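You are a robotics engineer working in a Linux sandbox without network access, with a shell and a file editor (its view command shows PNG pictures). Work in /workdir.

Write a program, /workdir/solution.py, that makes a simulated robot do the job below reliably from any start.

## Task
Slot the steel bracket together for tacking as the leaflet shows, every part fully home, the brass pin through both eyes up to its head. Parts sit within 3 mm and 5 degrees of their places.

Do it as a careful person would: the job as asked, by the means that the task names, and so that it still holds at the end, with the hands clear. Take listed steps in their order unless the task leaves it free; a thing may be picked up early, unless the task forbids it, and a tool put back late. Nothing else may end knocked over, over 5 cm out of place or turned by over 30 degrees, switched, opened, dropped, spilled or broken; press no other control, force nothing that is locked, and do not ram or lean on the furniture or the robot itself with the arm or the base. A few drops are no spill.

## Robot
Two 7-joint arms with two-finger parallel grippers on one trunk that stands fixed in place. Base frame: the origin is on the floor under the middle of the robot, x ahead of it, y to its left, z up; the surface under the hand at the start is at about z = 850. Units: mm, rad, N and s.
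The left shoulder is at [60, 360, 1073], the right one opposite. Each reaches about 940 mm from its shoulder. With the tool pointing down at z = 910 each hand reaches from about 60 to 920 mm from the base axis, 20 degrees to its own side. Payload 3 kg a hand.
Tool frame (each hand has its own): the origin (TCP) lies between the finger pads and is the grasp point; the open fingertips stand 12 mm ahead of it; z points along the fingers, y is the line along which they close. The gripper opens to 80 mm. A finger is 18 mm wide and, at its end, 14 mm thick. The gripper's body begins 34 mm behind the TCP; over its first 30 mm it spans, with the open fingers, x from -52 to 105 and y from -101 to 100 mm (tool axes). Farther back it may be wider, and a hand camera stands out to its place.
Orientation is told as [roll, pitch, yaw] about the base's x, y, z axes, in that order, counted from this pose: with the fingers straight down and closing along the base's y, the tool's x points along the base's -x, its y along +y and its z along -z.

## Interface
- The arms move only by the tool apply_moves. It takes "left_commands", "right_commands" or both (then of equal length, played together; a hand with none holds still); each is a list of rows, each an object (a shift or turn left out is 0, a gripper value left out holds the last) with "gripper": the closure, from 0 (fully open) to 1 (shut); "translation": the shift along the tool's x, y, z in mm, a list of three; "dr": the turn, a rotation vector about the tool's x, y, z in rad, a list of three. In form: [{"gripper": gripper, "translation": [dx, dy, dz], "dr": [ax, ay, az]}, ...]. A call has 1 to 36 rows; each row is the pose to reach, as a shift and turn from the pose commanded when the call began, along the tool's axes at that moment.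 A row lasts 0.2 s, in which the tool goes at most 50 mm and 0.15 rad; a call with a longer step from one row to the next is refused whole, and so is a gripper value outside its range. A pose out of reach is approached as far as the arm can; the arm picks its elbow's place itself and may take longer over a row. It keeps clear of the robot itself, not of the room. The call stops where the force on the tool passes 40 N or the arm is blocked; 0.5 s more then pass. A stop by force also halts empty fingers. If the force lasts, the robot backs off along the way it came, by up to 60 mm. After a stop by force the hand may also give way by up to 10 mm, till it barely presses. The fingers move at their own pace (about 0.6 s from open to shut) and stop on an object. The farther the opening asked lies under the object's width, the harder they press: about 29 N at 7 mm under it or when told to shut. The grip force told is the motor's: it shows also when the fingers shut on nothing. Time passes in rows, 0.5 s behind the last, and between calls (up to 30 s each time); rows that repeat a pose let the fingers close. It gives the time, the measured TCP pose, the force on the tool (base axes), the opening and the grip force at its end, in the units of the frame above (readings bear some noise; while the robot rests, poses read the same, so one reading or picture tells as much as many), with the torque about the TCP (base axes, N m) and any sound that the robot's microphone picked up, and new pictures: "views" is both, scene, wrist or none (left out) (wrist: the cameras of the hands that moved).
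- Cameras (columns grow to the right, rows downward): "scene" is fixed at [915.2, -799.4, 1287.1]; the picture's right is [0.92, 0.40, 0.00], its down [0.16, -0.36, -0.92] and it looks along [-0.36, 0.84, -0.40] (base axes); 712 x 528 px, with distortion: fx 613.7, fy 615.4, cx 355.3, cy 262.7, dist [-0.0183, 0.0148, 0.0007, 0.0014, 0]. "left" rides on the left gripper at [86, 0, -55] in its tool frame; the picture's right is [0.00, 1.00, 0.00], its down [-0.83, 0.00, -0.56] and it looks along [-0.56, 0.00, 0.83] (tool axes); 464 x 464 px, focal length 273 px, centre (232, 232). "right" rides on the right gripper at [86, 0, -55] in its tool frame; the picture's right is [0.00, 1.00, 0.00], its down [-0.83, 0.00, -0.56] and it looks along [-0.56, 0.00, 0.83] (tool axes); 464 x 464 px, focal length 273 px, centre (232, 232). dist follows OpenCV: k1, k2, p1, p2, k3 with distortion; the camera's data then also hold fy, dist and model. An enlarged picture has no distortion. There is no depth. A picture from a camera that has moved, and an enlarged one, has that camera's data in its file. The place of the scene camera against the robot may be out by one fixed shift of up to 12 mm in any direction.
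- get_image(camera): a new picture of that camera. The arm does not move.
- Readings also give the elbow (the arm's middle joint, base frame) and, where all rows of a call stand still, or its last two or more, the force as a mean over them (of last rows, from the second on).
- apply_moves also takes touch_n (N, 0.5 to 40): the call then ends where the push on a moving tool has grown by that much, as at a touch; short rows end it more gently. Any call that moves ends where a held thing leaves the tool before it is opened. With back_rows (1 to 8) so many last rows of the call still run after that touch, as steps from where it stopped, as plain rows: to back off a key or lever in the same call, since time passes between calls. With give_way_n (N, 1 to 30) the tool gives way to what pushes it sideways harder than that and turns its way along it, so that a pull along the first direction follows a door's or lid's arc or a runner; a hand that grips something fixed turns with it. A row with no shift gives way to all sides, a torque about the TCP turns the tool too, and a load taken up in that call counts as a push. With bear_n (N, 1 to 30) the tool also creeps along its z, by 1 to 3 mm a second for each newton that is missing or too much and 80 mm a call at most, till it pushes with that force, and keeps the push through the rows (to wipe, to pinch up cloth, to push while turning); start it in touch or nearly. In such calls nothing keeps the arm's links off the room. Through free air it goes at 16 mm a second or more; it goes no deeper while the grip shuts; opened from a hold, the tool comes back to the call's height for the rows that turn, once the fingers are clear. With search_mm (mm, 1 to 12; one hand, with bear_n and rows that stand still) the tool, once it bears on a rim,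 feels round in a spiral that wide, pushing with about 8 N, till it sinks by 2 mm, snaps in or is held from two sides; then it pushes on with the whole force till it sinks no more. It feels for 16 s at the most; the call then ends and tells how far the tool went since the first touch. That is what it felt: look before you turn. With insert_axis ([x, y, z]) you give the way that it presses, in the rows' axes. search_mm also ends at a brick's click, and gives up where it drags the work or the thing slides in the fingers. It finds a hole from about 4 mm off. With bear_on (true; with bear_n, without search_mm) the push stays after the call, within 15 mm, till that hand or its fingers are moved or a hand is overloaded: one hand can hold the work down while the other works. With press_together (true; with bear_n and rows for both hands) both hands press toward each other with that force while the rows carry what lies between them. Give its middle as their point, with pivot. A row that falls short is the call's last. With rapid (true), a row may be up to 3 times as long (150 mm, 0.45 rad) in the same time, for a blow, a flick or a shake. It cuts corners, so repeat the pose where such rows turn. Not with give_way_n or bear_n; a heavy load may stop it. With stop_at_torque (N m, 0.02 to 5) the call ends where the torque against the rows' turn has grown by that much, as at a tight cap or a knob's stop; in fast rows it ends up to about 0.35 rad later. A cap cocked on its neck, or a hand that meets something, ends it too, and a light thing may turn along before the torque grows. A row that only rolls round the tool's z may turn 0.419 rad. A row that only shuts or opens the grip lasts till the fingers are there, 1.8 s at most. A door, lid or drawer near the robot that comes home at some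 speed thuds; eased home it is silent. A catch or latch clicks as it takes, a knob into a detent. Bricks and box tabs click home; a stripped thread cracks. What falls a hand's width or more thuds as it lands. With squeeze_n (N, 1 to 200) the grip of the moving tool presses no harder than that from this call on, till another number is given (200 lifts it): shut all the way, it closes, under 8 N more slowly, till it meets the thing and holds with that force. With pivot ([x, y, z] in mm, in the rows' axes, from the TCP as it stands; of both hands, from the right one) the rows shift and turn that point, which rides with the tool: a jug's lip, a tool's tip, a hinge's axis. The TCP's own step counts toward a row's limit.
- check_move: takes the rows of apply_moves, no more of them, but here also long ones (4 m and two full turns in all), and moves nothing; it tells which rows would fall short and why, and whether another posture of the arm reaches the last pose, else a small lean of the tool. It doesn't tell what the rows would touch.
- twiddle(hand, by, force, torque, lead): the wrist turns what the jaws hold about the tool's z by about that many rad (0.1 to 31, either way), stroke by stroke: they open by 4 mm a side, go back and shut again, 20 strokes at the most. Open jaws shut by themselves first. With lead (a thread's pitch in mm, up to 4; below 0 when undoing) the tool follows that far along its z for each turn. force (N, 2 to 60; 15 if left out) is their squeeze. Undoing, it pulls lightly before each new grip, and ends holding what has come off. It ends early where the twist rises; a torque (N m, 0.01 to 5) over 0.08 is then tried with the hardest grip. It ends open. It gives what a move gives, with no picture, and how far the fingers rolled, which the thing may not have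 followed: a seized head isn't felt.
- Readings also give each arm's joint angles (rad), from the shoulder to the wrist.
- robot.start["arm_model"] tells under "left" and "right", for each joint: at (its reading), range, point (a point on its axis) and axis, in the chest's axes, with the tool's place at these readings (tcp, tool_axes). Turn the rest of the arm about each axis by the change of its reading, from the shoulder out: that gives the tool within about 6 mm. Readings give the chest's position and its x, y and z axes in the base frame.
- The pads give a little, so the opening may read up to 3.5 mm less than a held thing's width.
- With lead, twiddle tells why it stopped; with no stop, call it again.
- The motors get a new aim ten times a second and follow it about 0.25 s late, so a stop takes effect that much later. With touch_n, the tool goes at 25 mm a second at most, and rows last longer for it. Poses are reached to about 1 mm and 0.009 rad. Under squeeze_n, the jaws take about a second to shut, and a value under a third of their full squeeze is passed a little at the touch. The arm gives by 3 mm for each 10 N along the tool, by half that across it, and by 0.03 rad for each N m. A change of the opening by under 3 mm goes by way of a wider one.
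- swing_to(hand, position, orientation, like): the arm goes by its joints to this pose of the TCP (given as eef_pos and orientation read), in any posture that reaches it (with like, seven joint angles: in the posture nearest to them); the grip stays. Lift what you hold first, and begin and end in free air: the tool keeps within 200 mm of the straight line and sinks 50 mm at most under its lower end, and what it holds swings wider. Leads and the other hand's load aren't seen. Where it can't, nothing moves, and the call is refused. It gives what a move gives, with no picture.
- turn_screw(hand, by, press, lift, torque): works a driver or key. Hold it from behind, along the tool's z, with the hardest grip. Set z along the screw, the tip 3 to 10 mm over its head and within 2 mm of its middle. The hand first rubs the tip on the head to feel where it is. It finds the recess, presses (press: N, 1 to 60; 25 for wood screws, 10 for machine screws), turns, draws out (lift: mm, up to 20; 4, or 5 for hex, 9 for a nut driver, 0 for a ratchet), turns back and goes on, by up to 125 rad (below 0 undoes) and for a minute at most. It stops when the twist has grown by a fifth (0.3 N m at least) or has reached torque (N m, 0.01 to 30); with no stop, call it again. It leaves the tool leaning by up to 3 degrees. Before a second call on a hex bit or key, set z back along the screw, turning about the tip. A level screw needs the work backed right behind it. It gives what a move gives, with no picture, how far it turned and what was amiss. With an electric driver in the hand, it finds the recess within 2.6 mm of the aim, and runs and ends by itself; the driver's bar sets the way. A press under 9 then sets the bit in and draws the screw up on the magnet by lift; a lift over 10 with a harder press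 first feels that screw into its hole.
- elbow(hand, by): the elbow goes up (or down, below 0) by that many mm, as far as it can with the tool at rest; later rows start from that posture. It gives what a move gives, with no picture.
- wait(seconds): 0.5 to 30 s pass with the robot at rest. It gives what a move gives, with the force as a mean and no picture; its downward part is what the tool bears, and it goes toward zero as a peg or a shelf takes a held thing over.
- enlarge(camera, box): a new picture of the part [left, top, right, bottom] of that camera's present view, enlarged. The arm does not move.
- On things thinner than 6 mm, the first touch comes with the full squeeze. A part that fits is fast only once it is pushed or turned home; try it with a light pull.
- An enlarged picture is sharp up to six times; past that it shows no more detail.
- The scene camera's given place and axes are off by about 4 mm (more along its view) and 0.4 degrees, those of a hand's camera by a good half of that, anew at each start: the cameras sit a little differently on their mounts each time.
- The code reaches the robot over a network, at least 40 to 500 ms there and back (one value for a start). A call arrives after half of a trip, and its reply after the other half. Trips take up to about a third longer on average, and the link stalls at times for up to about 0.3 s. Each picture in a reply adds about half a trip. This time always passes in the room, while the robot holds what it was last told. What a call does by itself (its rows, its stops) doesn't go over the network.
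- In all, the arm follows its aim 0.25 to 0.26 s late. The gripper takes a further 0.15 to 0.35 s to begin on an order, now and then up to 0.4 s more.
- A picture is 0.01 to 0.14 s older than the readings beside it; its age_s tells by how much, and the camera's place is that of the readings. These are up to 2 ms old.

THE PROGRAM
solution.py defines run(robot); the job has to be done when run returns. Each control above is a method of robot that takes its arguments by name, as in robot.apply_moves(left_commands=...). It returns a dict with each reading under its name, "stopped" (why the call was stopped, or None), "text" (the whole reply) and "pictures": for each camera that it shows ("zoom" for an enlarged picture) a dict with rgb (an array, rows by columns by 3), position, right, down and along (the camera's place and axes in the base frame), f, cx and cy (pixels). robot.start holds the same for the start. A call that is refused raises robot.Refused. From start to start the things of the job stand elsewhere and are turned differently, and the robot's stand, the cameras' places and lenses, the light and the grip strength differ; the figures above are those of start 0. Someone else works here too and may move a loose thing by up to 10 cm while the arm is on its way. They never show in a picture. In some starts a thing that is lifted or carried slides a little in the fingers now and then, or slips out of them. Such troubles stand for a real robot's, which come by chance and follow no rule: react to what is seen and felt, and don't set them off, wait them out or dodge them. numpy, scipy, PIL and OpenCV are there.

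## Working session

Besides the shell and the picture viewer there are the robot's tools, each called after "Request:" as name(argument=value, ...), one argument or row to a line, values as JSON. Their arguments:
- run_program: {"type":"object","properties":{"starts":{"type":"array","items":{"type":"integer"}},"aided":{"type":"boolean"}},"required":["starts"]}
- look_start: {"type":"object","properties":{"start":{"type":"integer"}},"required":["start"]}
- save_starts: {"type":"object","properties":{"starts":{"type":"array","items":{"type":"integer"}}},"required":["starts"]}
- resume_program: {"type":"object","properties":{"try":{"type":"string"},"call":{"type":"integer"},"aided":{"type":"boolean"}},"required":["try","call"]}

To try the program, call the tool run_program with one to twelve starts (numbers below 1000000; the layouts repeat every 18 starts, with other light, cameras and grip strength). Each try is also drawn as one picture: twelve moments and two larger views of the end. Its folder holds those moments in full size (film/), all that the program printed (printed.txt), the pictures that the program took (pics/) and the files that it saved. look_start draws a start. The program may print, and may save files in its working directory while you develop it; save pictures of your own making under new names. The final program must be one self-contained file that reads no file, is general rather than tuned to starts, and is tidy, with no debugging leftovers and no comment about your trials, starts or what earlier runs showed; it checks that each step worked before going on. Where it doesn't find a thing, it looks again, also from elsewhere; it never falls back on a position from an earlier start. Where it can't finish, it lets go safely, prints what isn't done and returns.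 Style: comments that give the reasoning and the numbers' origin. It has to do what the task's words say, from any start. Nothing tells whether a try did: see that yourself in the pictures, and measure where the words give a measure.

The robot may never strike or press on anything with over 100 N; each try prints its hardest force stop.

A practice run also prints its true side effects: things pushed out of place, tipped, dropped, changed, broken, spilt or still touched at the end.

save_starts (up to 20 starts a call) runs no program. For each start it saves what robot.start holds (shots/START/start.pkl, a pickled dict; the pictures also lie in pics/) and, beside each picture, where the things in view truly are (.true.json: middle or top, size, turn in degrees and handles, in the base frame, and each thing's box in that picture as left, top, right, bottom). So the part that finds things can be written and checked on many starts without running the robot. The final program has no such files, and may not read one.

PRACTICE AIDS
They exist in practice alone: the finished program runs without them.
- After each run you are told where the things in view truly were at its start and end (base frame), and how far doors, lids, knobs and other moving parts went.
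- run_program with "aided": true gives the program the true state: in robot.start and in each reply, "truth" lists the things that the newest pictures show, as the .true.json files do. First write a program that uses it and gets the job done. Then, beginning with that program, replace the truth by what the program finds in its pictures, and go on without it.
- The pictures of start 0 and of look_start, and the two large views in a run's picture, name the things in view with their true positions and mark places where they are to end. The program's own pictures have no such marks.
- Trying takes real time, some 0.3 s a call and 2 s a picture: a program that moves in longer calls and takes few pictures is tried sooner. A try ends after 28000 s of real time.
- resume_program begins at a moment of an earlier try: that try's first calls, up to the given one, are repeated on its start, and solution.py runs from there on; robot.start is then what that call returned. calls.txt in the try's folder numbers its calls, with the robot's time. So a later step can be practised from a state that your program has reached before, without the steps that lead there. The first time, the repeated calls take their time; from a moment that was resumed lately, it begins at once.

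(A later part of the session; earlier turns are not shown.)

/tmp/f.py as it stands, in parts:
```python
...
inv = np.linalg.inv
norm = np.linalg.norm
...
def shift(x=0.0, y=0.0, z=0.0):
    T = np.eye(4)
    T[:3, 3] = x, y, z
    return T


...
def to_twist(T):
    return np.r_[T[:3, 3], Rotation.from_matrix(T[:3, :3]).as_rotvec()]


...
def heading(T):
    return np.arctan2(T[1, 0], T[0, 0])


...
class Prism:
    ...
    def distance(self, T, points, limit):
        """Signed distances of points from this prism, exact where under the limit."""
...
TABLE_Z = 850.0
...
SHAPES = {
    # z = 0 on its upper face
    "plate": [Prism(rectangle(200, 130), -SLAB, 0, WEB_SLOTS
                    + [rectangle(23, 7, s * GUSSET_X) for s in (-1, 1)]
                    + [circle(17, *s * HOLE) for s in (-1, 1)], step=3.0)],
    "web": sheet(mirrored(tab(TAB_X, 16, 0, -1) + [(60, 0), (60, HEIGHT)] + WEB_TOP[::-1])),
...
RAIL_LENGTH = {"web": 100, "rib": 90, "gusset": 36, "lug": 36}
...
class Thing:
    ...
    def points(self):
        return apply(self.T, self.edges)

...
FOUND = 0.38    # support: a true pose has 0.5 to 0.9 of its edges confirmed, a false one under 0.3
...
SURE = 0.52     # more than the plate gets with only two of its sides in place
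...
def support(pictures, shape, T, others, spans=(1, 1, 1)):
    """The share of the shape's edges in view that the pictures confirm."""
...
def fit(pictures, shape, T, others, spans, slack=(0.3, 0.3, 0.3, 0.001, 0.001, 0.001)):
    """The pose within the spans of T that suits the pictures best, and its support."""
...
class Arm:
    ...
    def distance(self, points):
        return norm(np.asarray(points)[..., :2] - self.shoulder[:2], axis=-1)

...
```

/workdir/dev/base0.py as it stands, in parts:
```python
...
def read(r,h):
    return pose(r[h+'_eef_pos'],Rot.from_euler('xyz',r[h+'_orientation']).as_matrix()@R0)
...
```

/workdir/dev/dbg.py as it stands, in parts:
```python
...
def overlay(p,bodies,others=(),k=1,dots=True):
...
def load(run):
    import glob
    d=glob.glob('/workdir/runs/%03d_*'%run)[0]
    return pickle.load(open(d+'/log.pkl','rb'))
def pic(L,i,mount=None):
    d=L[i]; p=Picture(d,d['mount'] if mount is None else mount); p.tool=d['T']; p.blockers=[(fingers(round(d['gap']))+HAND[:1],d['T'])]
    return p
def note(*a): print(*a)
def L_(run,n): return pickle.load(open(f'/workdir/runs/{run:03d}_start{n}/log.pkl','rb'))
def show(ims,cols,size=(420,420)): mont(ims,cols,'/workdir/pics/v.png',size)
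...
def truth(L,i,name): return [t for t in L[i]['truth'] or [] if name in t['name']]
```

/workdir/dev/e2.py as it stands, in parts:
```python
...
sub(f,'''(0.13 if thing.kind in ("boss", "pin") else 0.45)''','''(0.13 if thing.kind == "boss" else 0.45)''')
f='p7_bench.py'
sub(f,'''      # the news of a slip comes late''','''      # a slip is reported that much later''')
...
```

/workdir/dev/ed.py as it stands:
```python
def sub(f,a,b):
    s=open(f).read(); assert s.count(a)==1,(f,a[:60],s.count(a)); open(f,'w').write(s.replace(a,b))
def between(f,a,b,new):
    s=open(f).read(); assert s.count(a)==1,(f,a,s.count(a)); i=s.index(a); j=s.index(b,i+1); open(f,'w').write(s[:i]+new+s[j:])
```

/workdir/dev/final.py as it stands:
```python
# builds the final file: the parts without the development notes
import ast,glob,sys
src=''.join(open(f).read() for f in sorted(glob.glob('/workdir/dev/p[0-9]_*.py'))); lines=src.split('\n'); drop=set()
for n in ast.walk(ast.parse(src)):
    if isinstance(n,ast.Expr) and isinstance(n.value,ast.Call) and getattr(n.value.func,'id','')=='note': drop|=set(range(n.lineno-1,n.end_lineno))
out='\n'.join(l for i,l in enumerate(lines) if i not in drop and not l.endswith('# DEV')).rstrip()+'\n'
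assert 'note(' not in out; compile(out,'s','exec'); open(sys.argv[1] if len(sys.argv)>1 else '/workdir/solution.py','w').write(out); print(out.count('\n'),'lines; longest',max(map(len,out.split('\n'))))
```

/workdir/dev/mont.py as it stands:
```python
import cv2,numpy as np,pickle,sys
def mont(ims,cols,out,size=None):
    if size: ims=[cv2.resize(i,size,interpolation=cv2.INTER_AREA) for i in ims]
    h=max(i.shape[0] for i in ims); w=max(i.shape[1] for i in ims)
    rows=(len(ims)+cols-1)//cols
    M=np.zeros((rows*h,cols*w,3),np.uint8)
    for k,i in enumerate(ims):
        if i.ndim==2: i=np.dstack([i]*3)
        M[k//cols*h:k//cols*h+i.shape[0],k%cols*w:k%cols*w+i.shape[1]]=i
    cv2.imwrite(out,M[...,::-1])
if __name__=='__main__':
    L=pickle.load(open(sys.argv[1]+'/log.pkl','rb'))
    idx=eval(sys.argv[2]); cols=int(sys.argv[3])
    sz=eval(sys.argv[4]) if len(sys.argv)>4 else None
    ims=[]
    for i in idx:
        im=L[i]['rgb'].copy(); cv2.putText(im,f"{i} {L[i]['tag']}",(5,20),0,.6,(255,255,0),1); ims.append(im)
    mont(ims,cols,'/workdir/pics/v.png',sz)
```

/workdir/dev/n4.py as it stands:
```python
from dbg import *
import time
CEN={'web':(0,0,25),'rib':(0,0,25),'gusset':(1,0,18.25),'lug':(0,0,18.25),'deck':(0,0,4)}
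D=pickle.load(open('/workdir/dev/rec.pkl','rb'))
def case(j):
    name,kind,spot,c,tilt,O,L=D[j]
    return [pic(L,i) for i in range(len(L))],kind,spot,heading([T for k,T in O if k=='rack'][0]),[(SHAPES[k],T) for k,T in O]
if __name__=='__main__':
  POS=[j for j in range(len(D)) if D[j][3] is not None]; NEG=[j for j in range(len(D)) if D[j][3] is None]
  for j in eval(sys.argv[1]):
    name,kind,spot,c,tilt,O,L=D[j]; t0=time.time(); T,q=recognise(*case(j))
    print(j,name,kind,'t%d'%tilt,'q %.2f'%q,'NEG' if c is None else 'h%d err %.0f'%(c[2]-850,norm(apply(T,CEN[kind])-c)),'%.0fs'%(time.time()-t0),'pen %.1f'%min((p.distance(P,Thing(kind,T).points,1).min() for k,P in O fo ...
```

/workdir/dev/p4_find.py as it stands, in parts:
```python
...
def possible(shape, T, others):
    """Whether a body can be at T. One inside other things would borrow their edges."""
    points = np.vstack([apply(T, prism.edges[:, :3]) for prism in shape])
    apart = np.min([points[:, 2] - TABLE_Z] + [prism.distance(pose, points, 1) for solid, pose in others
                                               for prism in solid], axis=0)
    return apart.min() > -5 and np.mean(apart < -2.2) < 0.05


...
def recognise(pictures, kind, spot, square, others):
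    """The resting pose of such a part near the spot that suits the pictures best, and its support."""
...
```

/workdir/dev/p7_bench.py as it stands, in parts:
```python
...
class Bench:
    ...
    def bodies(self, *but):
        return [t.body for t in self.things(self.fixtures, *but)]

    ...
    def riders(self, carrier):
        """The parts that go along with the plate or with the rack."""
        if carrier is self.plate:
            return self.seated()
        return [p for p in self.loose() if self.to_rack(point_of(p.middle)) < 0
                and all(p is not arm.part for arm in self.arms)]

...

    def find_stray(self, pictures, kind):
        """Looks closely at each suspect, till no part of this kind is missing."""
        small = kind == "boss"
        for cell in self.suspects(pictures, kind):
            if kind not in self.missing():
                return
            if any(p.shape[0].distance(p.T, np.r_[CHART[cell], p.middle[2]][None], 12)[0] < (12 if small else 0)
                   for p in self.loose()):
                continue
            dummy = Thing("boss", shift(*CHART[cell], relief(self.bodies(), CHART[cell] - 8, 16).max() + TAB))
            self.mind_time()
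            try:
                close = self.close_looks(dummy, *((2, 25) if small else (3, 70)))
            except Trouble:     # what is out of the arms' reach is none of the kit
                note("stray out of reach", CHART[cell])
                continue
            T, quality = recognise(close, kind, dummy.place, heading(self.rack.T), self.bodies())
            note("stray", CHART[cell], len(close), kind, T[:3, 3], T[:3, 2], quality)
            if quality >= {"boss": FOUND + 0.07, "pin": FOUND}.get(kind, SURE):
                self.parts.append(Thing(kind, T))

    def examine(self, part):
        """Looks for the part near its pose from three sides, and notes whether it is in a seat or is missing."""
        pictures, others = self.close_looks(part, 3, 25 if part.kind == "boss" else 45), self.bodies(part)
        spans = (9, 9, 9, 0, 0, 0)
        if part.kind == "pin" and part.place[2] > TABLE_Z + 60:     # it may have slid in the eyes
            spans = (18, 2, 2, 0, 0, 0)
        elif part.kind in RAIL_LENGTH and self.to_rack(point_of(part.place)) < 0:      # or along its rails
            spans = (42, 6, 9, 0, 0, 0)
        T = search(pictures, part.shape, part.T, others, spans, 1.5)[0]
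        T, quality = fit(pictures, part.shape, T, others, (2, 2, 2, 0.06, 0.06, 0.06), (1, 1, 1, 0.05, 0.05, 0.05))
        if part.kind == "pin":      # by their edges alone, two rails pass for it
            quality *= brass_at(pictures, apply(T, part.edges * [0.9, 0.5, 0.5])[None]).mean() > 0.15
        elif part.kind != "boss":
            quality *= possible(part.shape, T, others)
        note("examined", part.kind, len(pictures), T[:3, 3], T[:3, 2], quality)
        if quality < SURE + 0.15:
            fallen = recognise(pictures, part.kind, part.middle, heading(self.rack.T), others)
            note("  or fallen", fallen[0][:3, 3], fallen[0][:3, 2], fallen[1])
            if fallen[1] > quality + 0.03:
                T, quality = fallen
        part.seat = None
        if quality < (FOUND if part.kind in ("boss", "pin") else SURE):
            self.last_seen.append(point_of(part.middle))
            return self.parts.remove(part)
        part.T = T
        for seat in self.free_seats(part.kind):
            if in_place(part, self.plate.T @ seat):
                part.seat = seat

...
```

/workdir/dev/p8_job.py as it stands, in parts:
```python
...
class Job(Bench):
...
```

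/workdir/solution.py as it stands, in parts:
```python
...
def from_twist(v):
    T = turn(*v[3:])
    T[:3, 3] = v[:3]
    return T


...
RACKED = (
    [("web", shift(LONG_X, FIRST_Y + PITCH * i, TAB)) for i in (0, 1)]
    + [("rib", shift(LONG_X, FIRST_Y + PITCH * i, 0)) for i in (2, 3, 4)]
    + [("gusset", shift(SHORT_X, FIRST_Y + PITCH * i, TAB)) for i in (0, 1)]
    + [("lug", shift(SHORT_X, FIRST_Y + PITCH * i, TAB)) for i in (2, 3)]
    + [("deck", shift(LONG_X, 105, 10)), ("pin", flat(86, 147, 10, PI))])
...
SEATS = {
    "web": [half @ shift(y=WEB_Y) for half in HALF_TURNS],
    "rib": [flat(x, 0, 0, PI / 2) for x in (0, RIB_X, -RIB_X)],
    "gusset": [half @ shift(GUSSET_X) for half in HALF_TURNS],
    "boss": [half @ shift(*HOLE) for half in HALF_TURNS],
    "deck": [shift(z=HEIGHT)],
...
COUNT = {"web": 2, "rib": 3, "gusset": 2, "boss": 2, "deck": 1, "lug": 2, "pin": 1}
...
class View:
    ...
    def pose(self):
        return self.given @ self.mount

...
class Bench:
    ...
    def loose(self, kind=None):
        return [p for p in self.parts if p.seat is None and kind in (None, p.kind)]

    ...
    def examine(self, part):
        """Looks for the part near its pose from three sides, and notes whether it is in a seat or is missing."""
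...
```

```bash
cd /workdir/dev; sed -n 112,213p p4_find.py; grep -n "^SURE\|^FOUND\|^FAINT" p*.py; grep -n "^def support" -A22 p3_vision.py; grep -n "^def settle" -A16 p[34]*.py; cat > q3.py <<'E'
from dbg import *
L=L_(33,156); P=[pic(L,i) for i in (18,19,20)]; th=L[20]['things']; print([(n,k) for n,(k,_,_) in enumerate(th)][:9])
O=[(SHAPES[k],T) for n,(k,T,_) in enumerate(th) if k!='fixtures' and n!=6]
T,q=recognise(P,'rib',np.array([520,-50,890.]),heading(th[0][1]),O); print(T,q); print(truth(L,20,'rib')[:2])
Q=[pic(L,i) for i in (55,56,57)]
pickle.dump(([L[i] for i in (18,19,20,55,56,57)],T),open('/tmp/rib.pkl','wb'))
show([overlay(p,[(SHAPES['rib'],T),O[5]],O[:5]+O[6:]) for p in P+Q],3,(500,500))
E
python3 q3.py
```

```text
    return heights


# How a flat part can come to rest: its slope, and in how many turns about its own normal that is tried.
SLOPES = ((0, 1), (0.2, 8), (0.42, 8), (0.7, 4), (1.0, 4), (1.3, 4), (PI / 2, 16))


def thinness(field):
    """Near 1 on a sharp edge, near 0 in the broad band that the blurred rim of a reflection makes."""
    return np.clip(1.5 - 2.2 * norm(cv2.GaussianBlur(field, (0, 0), 3), axis=2) / (norm(field, axis=2) + 0.05),
                   0, 1)[..., None]


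class Outline:
    """Holds the outline of a flat part's near face against some pictures, in many poses at once."""

    def __init__(self, prism, pictures, spot, others):
        rows = prism.moved(inv(prism.frame)).edges
        rows = rows[rows[:, 8] > 0.5]
        rows = rows[::1 + len(rows) // 70]
        self.points, self.tangents, self.half = (rows[:, :3] - prism.middle) * [1, 1, 0], rows[:, 3:6], prism.half[2]
        self.pictures, self.fields = pictures, None
        self.sharp = [(0.2 * picture.field + 0.8 * unexplained(picture, others)) * thinness(picture.field)
                      for picture in pictures]
        self.scales = [picture.f / norm(picture.pose[:3, 3] - spot) for picture in pictures]

    def blur(self, mm):
        self.fields = [cv2.GaussianBlur(field, (0, 0), mm * scale) for field, scale in zip(self.sharp, self.scales)]

    def scores(self, turns, middles):
        """How well the pictures confirm it at each of the middles, with one turn for each or for all."""
        total = 0
        for picture, field in zip(self.pictures, self.fields):
            back = inv(picture.pose)
            R, places = back[:3, :3] @ turns, apply(back, middles)
            facing = (R[..., 2] * places).sum(1) / norm(places, axis=1)
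            places -= R[..., 2] * self.half * np.sign(facing)[:, None]
            x, y, z = (places[..., None].astype(np.float32) + (R @ self.points.T).astype(np.float32)).swapaxes(0, 1)
            x, y = x / z, y / z
            seen = cv2.remap(field, x * picture.f + np.float32(picture.centre[0] - 0.5),
                             y * picture.f + np.float32(picture.centre[1] - 0.5), cv2.INTER_NEAREST)
            # Under one turn, the edges run nearly the same way at all the middles.
            if len(R) == 1:
                x, y = x.mean(0), y.mean(0)
            along = R @ self.tangents.T
            u, v = along[:, 0] - x * along[:, 2], along[:, 1] - y * along[:, 2]
            normals = np.stack([v * v - u * u, -2 * u * v], -1) / (np.hypot(u, v)[..., None] + 1e-9)
            # Seen edge on, the outline covers one line twice. The root makes the pictures agree.
            score = (seen * normals.astype(np.float32)).sum((1, 2)) * np.minimum(0.55 + 2 * np.abs(facing), 1)
            total = total + np.sqrt(np.maximum(score, 0))
        return total


def landings(pictures, kind, spot, square, others, span=40, step=4.0):
    """Poses of a flat part within the span of the spot, the likeliest first.

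    It is let down in every attitude on to what is there. The yaws begin at `square`, that of the rails.
    """
    prism = SHAPES[kind][0]
    outline = Outline(prism, pictures, spot, others)
    outline.blur(step / 2)
    grid = spot[:2] + np.mgrid[-span:span + 1:step, -span:span + 1:step].reshape(2, -1).T
    corner = spot[:2] - span - 80
    heights = relief(others, corner, 2 * (span + 80))
    # A part that lies against something would be put on top of it, so all things are also tried 6 mm slimmer.
    slim = cv2.erode(heights, np.ones((13, 13)))
    faces = [turn(), turn(y=PI)] if kind == "gusset" else [turn()]
    attitudes = [turn(x=slope) @ turn(z=2 * PI * k / count) @ face
                 for slope, count in SLOPES for k in range(count) for face in faces]
    yaws = square + np.linspace(0, 2 * PI, 4 * round(norm(prism.half) / step), endpoint=False)
    found = []
    for attitude, yaw in itertools.product(attitudes, yaws):
        R = (turn(z=yaw) @ attitude)[:3, :3]
        points = outline.points @ R.T
        u, v = ((grid[:, k, None] - corner[k] + points[:, k] + 0.5).astype(np.int32) for k in (0, 1))
        high, low = ((chart[v, u] - points[:, 2]).max(1) + abs(R[2, 2]) * prism.half[2] for chart in (heights, slim))
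        middles = np.vstack([np.c_[grid, high], np.c_[grid, low][low < high - 2]])
        scores = outline.scores(R[None], middles)
        found.append((scores.max(), R, middles[scores.argmax()]))
    scores, turns, middles = map(np.array, zip(*found))
    # Ever fewer of the best ones are varied by ever less, in ever sharper pictures.
    random = np.random.default_rng(0)
    for count, spread in zip((400, 300, 200, 150, 100, 100, 100), (2.2, 1.8, 1.5, 1.2, 0.9, 0.7, 0.5)):
        outline.blur(0.4 + 0.7 * spread)
        keep = np.argsort(-scores)[:count]
        scores, turns, middles = np.full(count, -np.inf), turns[keep], middles[keep]
        for change in spread * np.vstack([np.zeros(6), random.normal(size=(30, 6))]):
            tried = turn(*1.5 * change[3:] / norm(prism.half))[:3, :3] @ turns, middles + change[:3]
            new = outline.scores(*tried)
            better = new > scores
            scores[better], turns[better], middles[better] = new[better], tried[0][better], tried[1][better]
    poses = np.tile(np.eye(4), (len(scores), 1, 1))
    poses[:, :3, :3], poses[:, :3, 3] = turns, middles
    return poses[np.argsort(-scores)] @ shift(*-prism.middle) @ inv(prism.frame)


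def possible(shape, T, others):
    """Whether a body can be at T. One inside other things would borrow their edges."""
    points = np.vstack([apply(T, prism.edges[:, :3]) for prism in shape])
    apart = np.min([points[:, 2] - TABLE_Z] + [prism.distance(pose, points, 1) for solid, pose in others
                                               for prism in solid], axis=0)
    return apart.min() > -5 and np.mean(apart < -2.2) < 0.05
p3_vision.py:5:FOUND = 0.38    # support: a true pose has 0.5 to 0.9 of its edges confirmed, a false one under 0.3
p3_vision.py:6:FAINT = 0.27    # enough for the rack and the leaflet: they are large, and many of their edges are weak
p3_vision.py:7:SURE = 0.52     # more than the plate gets with only two of its sides in place
185:def support(pictures, shape, T, others, spans=(1, 1, 1)):
186-    """The share of the shape's edges in view that the pictures confirm."""
187-    confirmed, expected = 0, 10     # a handful of chance edges is no find
188-    for e in edges_in(pictures, shape, T, others):
189-        weights = e.weights(T, spans)
190-        confirmed, expected = confirmed + e.match(0.3)[1] @ weights, expected + weights.sum()
191-    return confirmed / expected
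192-
193-
194-def exposure(views, shape, T, others):
195-    """The share of the shape's edge points that the views should show, about 0.4 at best; 600 count as all."""
196-    return sum(len(e.points) for e in edges_in(views, shape, T, others)) / min(600, sum(len(p.edges) for p in shape))
197-
198-
199-def fit(pictures, shape, T, others, spans, slack=(0.3, 0.3, 0.3, 0.001, 0.001, 0.001)):
200-    """The pose within the spans of T that suits the pictures best, and its support."""
201-    spans = np.array(spans, float)
202-    step = max(0.8, spans[:3].max() / 8)
203-    T = search(pictures, shape, T, others, spans, step)[0]
204-    if step > 1.3:
205-        T = search(pictures, shape, T, others, spans / 4, step / 2)[0]
206-    T = refine(pictures, shape, T, others, np.maximum(spans / 2, slack))
207-    return T, support(pictures, shape, T, others)
p3_vision.py:210:def settle(pictures, shape, T, others):
p3_vision.py-211-    """The pose near T, free in all its six numbers, that suits the pictures best, and its support."""
p3_vision.py-212-    T = refine(pictures, shape, T, others, (4, 4, 4, 0.15, 0.15, 0.15), (2.5, 1.5, 1.0, 0.5, 0.3, 0.2))
p3_vision.py-213-    return T, support(pictures, shape, T, others)
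p3_vision.py-214-
p3_vision.py-215-
p3_vision.py-216-def in_plane(T, normal, slide, spin):
p3_vision.py-217-    """Spans for a body at T that can slide and spin in the plane with this normal."""
p3_vision.py-218-    along = np.abs(normal @ T[:3, :3])
p3_vision.py-219-    along = along == along.max()
p3_vision.py-220-    return np.r_[~along * slide, along * spin]
p3_vision.py-221-
p3_vision.py-222-
p3_vision.py-223-def solve_mount(pictures, T, others):
p3_vision.py-224-    """The camera's true seat on the hand, from pictures of the plate (near T) from all sides."""
p3_vision.py-225-    shape, found = SHAPES["plate"], []
p3_vision.py-226-    for picture in pictures:
[(0, 'rack'), (1, 'leaflet'), (2, 'fixtures'), (3, 'plate'), (4, 'web'), (5, 'web'), (6, 'rib'), (7, 'rib'), (8, 'rib')]
[[  0.7     0.588   0.406 520.268]
 [ -0.715   0.579   0.393 -51.321]
 [ -0.003  -0.565   0.825 862.826]
 [  0.      0.      0.      1.   ]] 0.51409417438374
[{'name': 'cross rib', 'centre': [527.0, -43.0, 886.0], 'size': [104.0, 6.0, 50.0], 'yaw': -46.0, 'tilt': 25, 'foot_top_z': [862.0, 910.0]}, {'name': 'cross rib', 'centre': [537.0, -32.0, 887.0], 'size': [104.0, 6.0, 50.0], 'yaw': -46.0, 'tilt': 5, 'foot_top_z': [862.0, 912.0]}]
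```

View /workdir/pics/v.png

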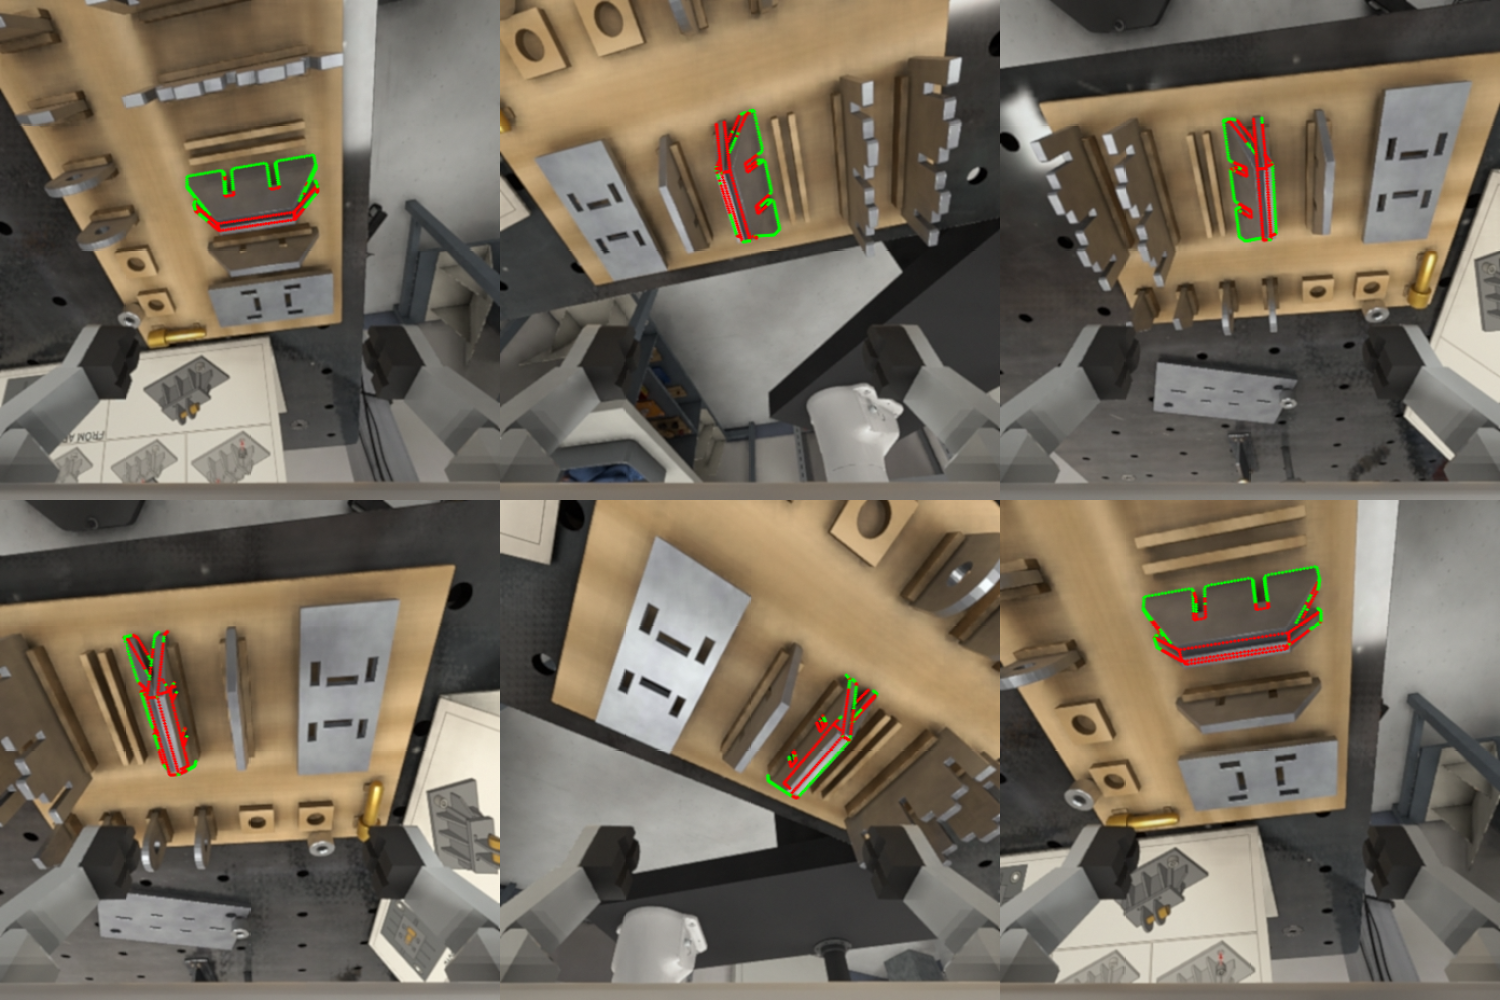

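```bash
cd /workdir/dev; cat > /tmp/e.py <<'E'
from ed import sub
f='p7_bench.py'
sub(f,'''    def find_stray(self, pictures, kind):''','''    def identify(self, pictures, kind, spot, *but):
        """The pose of such a part near the spot, and its support. It may have tilted the sheets that it fell on."""
        for near in self.riders(self.rack):
            if near not in but and near.kind in RAIL_LENGTH and norm((near.middle - spot)[:2]) < 75:
                others = self.bodies(near, *but)
                T, quality = fit(pictures, *near.body, others, (2, 2, 0, 0.12, 0, 0))
                if quality > max(SURE, support(pictures, *near.body, others) + 0.1):
                    note("tilted", near.kind, to_twist(inv(near.T) @ T), quality)
                    near.T = T
        return recognise(pictures, kind, spot, heading(self.rack.T), self.bodies(*but))

    def find_stray(self, pictures, kind):''')
sub(f,'''            T, quality = recognise(close, kind, dummy.place, heading(self.rack.T), self.bodies())''',
'''            T, quality = self.identify(close, kind, dummy.place)''')
sub(f,'''recognise(pictures, part.kind, part.middle, heading(self.rack.T), others)''','''self.identify(pictures, part.kind, part.middle, part)''')
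sub(f,'''        for near in self.riders(self.rack):
            if near not in but''','''        for near in self.riders(self.rack) if kind != "boss" else []:
            if near not in but''')
sub('p4_find.py','''    apart = np.min([points[:, 2] - TABLE_Z] + [prism.distance(pose, points, 1) for solid, pose in others
                                               for prism in solid], axis=0)
    return apart.min() > -5 and np.mean(apart < -2.2) < 0.05''','''    rim, core = (np.min([p[:, 2] - TABLE_Z] + [prism.distance(pose, p, 1) for solid, pose in others for prism in solid],
                        axis=0) for p in (points, 0.3 * points + 0.7 * points.mean(0)))
    return rim.min() > -5 and np.mean(rim < -2.2) < 0.05 and np.mean(core < 0) < 0.3''')
E
PYTHONPATH=. python3 /tmp/e.py; cat > q4.py <<'E'
from dbg import *
import time
out=pickle.load(open('fallreal.pkl','rb'))[:10]
for run,s,ids,n in eval(sys.argv[1]):
    L=L_(run,s); P=[pic(L,i) for i in ids]; th=L[ids[-1]]['things']
    job=Job.__new__(Job); job.arms=[]; ts=[Thing(k,T) for k,T,_ in th]; job.rack,job.leaflet,job.fixtures,job.plate=ts[:4]; job.parts=ts[4:]; part=ts[n]
    t0=time.time(); T,q=job.identify(P,part.kind,part.middle,part); part.T=T
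    print(s,part.kind,part.middle,np.degrees(np.arccos(T[2,2])),q,time.time()-t0,[(t['centre'],t['tilt']) for t in truth(L,ids[-1],part.kind)][:1])
    print('dup',[possible(t.shape,t.T@shift(0,d,0),job.bodies()) for t in (ts[n+1],ts[11]) for d in (0,1.5,3)])
    out.append((s%18,[(t.kind,t.T,None) for t in ts],n))
if len(sys.argv)>2: pickle.dump(out,open('fallreal.pkl','wb'))
E
export OMP_NUM_THREADS=1; python3 q4.py "[(33,156,(18,19,20),6),(33,153,(20,21,22),9)]" w > /tmp/o1 2>&1 & python3 q4.py "[(33,152,(18,19,20),4),(31,200,(45,46,47),4)]" > /tmp/o2 2>&1; wait; cat /tmp/o1 /tmp/o2 | sed 's/np.//g'; cat n4.sh
```

```text
tilted rib [ 0.318 -0.801 -0.579 -0.097 -0.     0.   ] 0.5231177393191419
156 rib [527.714 -44.037 885.397] 23.636792163178413 0.5267026670776329 17.276203155517578 [([527.0, -43.0, 886.0], 25)]
dup [False_, False_, False_, True_, True_, True_]
tilted gusset [-0.53  -0.022 -0.092 -0.107  0.     0.   ] 0.6226784904129212
153 gusset [ 554.488 -104.673  882.083] 48.45201574416485 0.6524824949657722 10.353036403656006 [([555.0, -104.0, 882.0], 48)]
dup [False_, False_, False_, True_, True_, True_]
152 web [422.968 -87.627 892.461] 25.098297267473416 0.585000558347314 24.321015119552612 [([422.0, -87.0, 892.0], 25)]
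dup [False_, False_, False_, True_, True_, True_]
tilted web [ 1.08   0.139  0.19  -0.114 -0.     0.002] 0.624850858204093
200 web [520.951  12.633 895.634] 47.914969179432816 0.7231107591380219 14.698889970779419 [([521.0, 11.0, 896.0], 48)]
dup [False_, False_, False_, True_, True_, True_]
export OMP_NUM_THREADS=1 OPENBLAS_NUM_THREADS=1
timeout 570 python3 n4.py "list($1)[0::2]" > /tmp/a0 2>&1 &
timeout 570 python3 n4.py "list($1)[1::2]" > /tmp/a1 2>&1; wait
cat /tmp/a0 /tmp/a1 | sort -n > /tmp/rec.txt
```

```bash
cd /workdir/dev; cat > /tmp/e.py <<'E'
from ed import sub
f='p7_bench.py'
s=open(f).read(); a=s.index('        for near in self.riders(self.rack) if'); b=s.index('    def find_stray')
open(f,'w').write(s[:a]+'''        sheets = [near for near in self.riders(self.rack) if kind != "boss" and near not in but
                  and near.kind in RAIL_LENGTH and norm((near.middle - spot)[:2]) < 75]
        for near in sheets:
            others = self.bodies(near, *but)
            T, quality = fit(pictures, *near.body, others, (2, 2, 0, 0.12, 0, 0))
            if quality > max(FOUND, support(pictures, *near.body, others)) + 0.1:
                note("tilted", near.kind, to_twist(inv(near.T) @ T), quality)
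                near.T = T
        T, quality = recognise(pictures, kind, spot, heading(self.rack.T), self.bodies(*but))
        # Where it leans on one of them, steel lies against steel and its edges hardly show.
        leans = any(near.shape[0].distance(near.T, Thing(kind, T).points, 5).min() < 2 for near in sheets)
        return T, quality + 0.05 * leans

'''+s[b:])
sub('p4_find.py','''    rim, core = (np.min([p[:, 2] - TABLE_Z] + [prism.distance(pose, p, 1) for solid, pose in others for prism in solid],
                        axis=0) for p in (points, 0.3 * points + 0.7 * points.mean(0)))
    return rim.min() > -5 and np.mean(rim < -2.2) < 0.05 and np.mean(core < 0) < 0.3''','''    normal, spokes = (T @ shape[0].frame)[:3, 2], points - points.mean(0)
    inner = points.mean(0) + 0.6 * (spokes - np.outer(spokes @ normal, normal))
    rim, core = (np.min([p[:, 2] - TABLE_Z] + [prism.distance(pose, p, 1) for solid, pose in others for prism in solid],
                        axis=0) for p in (points, inner))
    return rim.min() > -5 and np.mean(rim < -2.2) < 0.05 and np.mean(core < 0) < 0.3''')
sub('p4_find.py','Whether a body can be at T.','Whether a flat body can be at T.')
E
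PYTHONPATH=. python3 /tmp/e.py; export OMP_NUM_THREADS=1; cp /tmp/rec.txt /tmp/rec_old.txt; (python3 q4.py "[(33,156,(18,19,20),6),(33,153,(20,21,22),9)]" w; CPU=60 python3 tb.py "[130,131]") > /tmp/o1 2>&1 & (timeout 100 python3 n4.py "list(range(0,70,9))" > /tmp/o2 2>&1); wait; cat /tmp/o1 /tmp/o2 | sed 's/np.//g' | cut -c1-160; echo; awk '$1%9==0' /tmp/rec_old.txt | cut -c1-160
```

```text
tilted rib [ 0.318 -0.801 -0.579 -0.097 -0.     0.   ] 0.5231177393191419
156 rib [527.714 -44.037 885.397] 23.636792163178413 0.576702667077633 9.594067335128784 [([527.0, -43.0, 886.0], 25)]
dup [False_, False_, True_, False_, False_, True_]
tilted gusset [-0.53  -0.022 -0.092 -0.107  0.     0.   ] 0.6226784904129212
153 gusset [ 554.488 -104.673  882.083] 48.45201574416485 0.7024824949657722 8.227947235107422 [([555.0, -104.0, 882.0], 48)]
dup [False_, False_, False_, False_, False_, True_]
130 rib z35 t66 btiiiDS ok 5s
131 gusset z32 t43 bbttttiiiiiPS ok 38s
0 029_start15:15 lug t90 q 0.79 h20 err 1 4s pen 126.6 tab 0.0
9 029_start17:35 web t90 q 0.70 h3 err 1 12s pen 9.6 tab -0.3
18 029_start5:20 gusset t0 q 0.25 NEG 7s pen 106.0 tab -2.1
27 030_start145:118 lug t0 q 0.40 NEG 13s pen -2.7 tab 9.3
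36 030_start15:84 gusset t77 q 0.85 h8 err 1 21s pen 0.2 tab -0.2
45 030_start4:147 lug t0 q 0.62 NEG 13s pen 5.2 tab -0.1
54 030_start8:72 gusset t0 q 0.83 NEG 15s pen -0.2 tab 0.3
Traceback (most recent call last):
  File "/workdir/dev/n4.py", line 11, in <module>
    name,kind,spot,c,tilt,O,L=D[j]; t0=time.time(); T,q=recognise(*case(j))
                              ~^^^
IndexError: list index out of range

0 029_start15:15 lug t90 q 0.79 h20 err 1 5s pen 126.6 tab 0.0
9 029_start17:35 web t90 q 0.70 h3 err 1 12s pen 9.6 tab -0.3
18 029_start5:20 gusset t0 q 0.25 NEG 6s pen 106.0 tab -2.1
27 030_start145:118 lug t0 q 0.40 NEG 7s pen -2.7 tab 9.3
36 030_start15:84 gusset t77 q 0.85 h8 err 1 6s pen 0.2 tab -0.2
45 030_start4:147 lug t0 q 0.62 NEG 6s pen 5.2 tab -0.1
54 030_start8:72 gusset t0 q 0.83 NEG 9s pen -0.2 tab 0.3
```

```bash
cd /workdir/dev; sed -i 's/np.mean(core < 0) < 0.3/np.mean(core < 0.7) < 0.3/' p4_find.py; export OMP_NUM_THREADS=1; (python3 q4.py "[(33,156,(18,19,20),6)]" > /tmp/o1 2>&1; cat > q5.py <<'E'
from dbg import *
for run,s,ids,kind in ((33,159,(21,22,23),'pin'),(33,160,(13,14,15),'boss'),(31,206,(108,109,110),'deck')):
    L=L_(run,s); P=[pic(L,i) for i in ids]; th=L[ids[-1]]['things']; del L
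    job=Job.__new__(Job); job.arms=[]; job.last_seen=[]; ts=[Thing(k,T) for k,T,_ in th]; job.rack,job.leaflet,job.fixtures,job.plate=ts[:4]; job.parts=ts[4:]
    part=min(job.loose(kind),key=lambda p:norm(p.place-P[0].pose[:3,3])); job.close_looks=lambda *a:P; job.examine(part); print(part in job.parts,part.middle)
E
python3 q5.py >> /tmp/o1 2>&1) & timeout 100 python3 mock.py "[7]" | tail -1 | cut -c1-200; wait; cat /tmp/o1 | cut -c1-170; python3 final.py; mkdir -p bak34; cp p*.py ../solution.py bak34/; grep -n -i "note(\|DEV\b\|INJECT\|trial\|start [0-9]\|earlier run\|open(\|pickle\|truth" ../solution.py; head -40 ../solution.py
```

```text
7 13 tows 3 parks 2 left 6 maxcost 30 plate [ 481. -228.] 405s room 99 reach 0 cpu 27 
tilted rib [ 0.318 -0.801 -0.579 -0.097 -0.     0.   ] 0.5231177393191419
156 rib [527.714 -44.037 885.397] 23.636792163178413 0.576702667077633 13.505242347717285 [([527.0, -43.0, 886.0], 25)]
dup [np.False_, np.False_, np.False_, np.False_, np.False_, np.False_]
examined pin 3 [ 580.092 -115.943  860.033] [0.053 0.049 0.997] 0.46598962589934384
  or fallen [ 580.014 -115.987  859.989] [0.05  0.05  0.998] 0.46254621646967964
True [ 589.858 -106.244  859.042]
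examined boss 3 [ 700.315 -160.593  865.72 ] [-0.019 -0.01   1.   ] 0.6888296826595174
True [ 700.257 -160.622  868.719]
examined deck 3 [ 596.393 -118.331  859.855] [ 0.026 -0.057  0.998] 0.0
tilted lug [-0.164 -0.434 -0.065  0.086  0.     0.   ] 0.6061962119163838
  or fallen [ 617.35  -133.144  865.855] [ 0.274 -0.164  0.948] 0.7904022988322958
True [ 618.445 -133.801  869.646]
2546 lines; longest 120
"""Slots the steel bracket together as its leaflet shows.

The steps: two webs into the foot plate, three ribs across them, two gussets, two bosses, the
deck, two lugs, and the pin through the lugs' eyes.

Everything is found with the hand cameras, by fitting the edges of solid models to the pictures.
A part is measured where it lies, again in the fingers together with its seat, lowered till it
touches, and looked at once more after it is let go. If the plate is out of reach it is first slid
nearer, and bosses that are in the way are moved. When a part slips or something has been moved,
the table is surveyed anew; a sheet that has fallen over is stood up by passing it between the hands.
"""
import collections
import contextlib
import copy
import functools
import itertools

import cv2
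import numpy as np
from scipy.optimize import least_squares
from scipy.spatial.transform import Rotation

# ---------------------------------------------------------------------------
# Poses: 4 x 4 matrices, mm and rad.
# ---------------------------------------------------------------------------
PI = np.pi
UP = np.array([0.0, 0.0, 1.0])
inv = np.linalg.inv
norm = np.linalg.norm


def unit(v):
    return np.asarray(v, float) / max(norm(v), 1e-9)


def wrap(angle, period=2 * PI):
    return (angle + period / 2) % period - period / 2


def shift(x=0.0, y=0.0, z=0.0):
```

```bash
cd /workdir/dev; cat > q6.py <<'E'
from dbg import *
rng=np.random.default_rng(0); B=shift(500,0,858); R=shift(500,0,862)
for name,all_ in (('seated',[('plate',B)]+[(k,B@s) for k in SEATS for s in SEATS[k][:COUNT[k]]]),('racked',[('rack',R)]+[(k,R@s) for k,s in RACKED])):
    print(name,[(k,sum(bool(possible(SHAPES[k],T@from_twist(rng.normal(size=6)*[.7,.7,.5,.008,.008,.008]),[(SHAPES[a],b) for m,(a,b) in enumerate(all_) if m!=n])) for _ in range(30))) for n,(k,T) in enumerate(all_) if k not in('plate','rack','boss','pin')])
E
python3 q6.py; cmp ../solution.py bak34/solution.py
```

```text
seated [('web', 30), ('web', 30), ('rib', 30), ('rib', 30), ('rib', 30), ('gusset', 28), ('gusset', 30), ('deck', 30), ('lug', 0), ('lug', 0)]
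racked [('web', 30), ('web', 30), ('rib', 30), ('rib', 30), ('rib', 30), ('gusset', 30), ('gusset', 30), ('lug', 30), ('lug', 30), ('deck', 30)]
```

```bash
cd /workdir/dev; sed -i 's/np.mean(core < 0.7) < 0.3/np.mean(core < 0.7) < 0.48/' p4_find.py; cat >> q6.py <<'E'
print([(k,[bool(possible(SHAPES[k],R@shift(x,d,20),[(SHAPES[k],R@shift(z=20))])) for x,d in ((0,0),(2,1.5),(0,3))]) for k in RAIL_LENGTH])
E
python3 q6.py; python3 final.py; cp p*.py ../solution.py bak34/; grep -n "^def possible" -A9 ../solution.py
```

```text
seated [('web', 30), ('web', 30), ('rib', 30), ('rib', 30), ('rib', 30), ('gusset', 28), ('gusset', 30), ('deck', 30), ('lug', 30), ('lug', 30)]
racked [('web', 30), ('web', 30), ('rib', 30), ('rib', 30), ('rib', 30), ('gusset', 30), ('gusset', 30), ('lug', 30), ('lug', 30), ('deck', 30)]
[('web', [False, False, False]), ('rib', [False, False, False]), ('gusset', [False, False, False]), ('lug', [False, False, False])]
2546 lines; longest 120
795:def possible(shape, T, others):
796-    """Whether a flat body can be at T. One inside other things would borrow their edges."""
797-    points = np.vstack([apply(T, prism.edges[:, :3]) for prism in shape])
798-    normal, spokes = (T @ shape[0].frame)[:3, 2], points - points.mean(0)
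799-    inner = points.mean(0) + 0.6 * (spokes - np.outer(spokes @ normal, normal))
800-    rim, core = (np.min([p[:, 2] - TABLE_Z] + [prism.distance(pose, p, 1) for solid, pose in others for prism in solid],
801-                        axis=0) for p in (points, inner))
802-    return rim.min() > -5 and np.mean(rim < -2.2) < 0.05 and np.mean(core < 0.7) < 0.48
803-
804-
```

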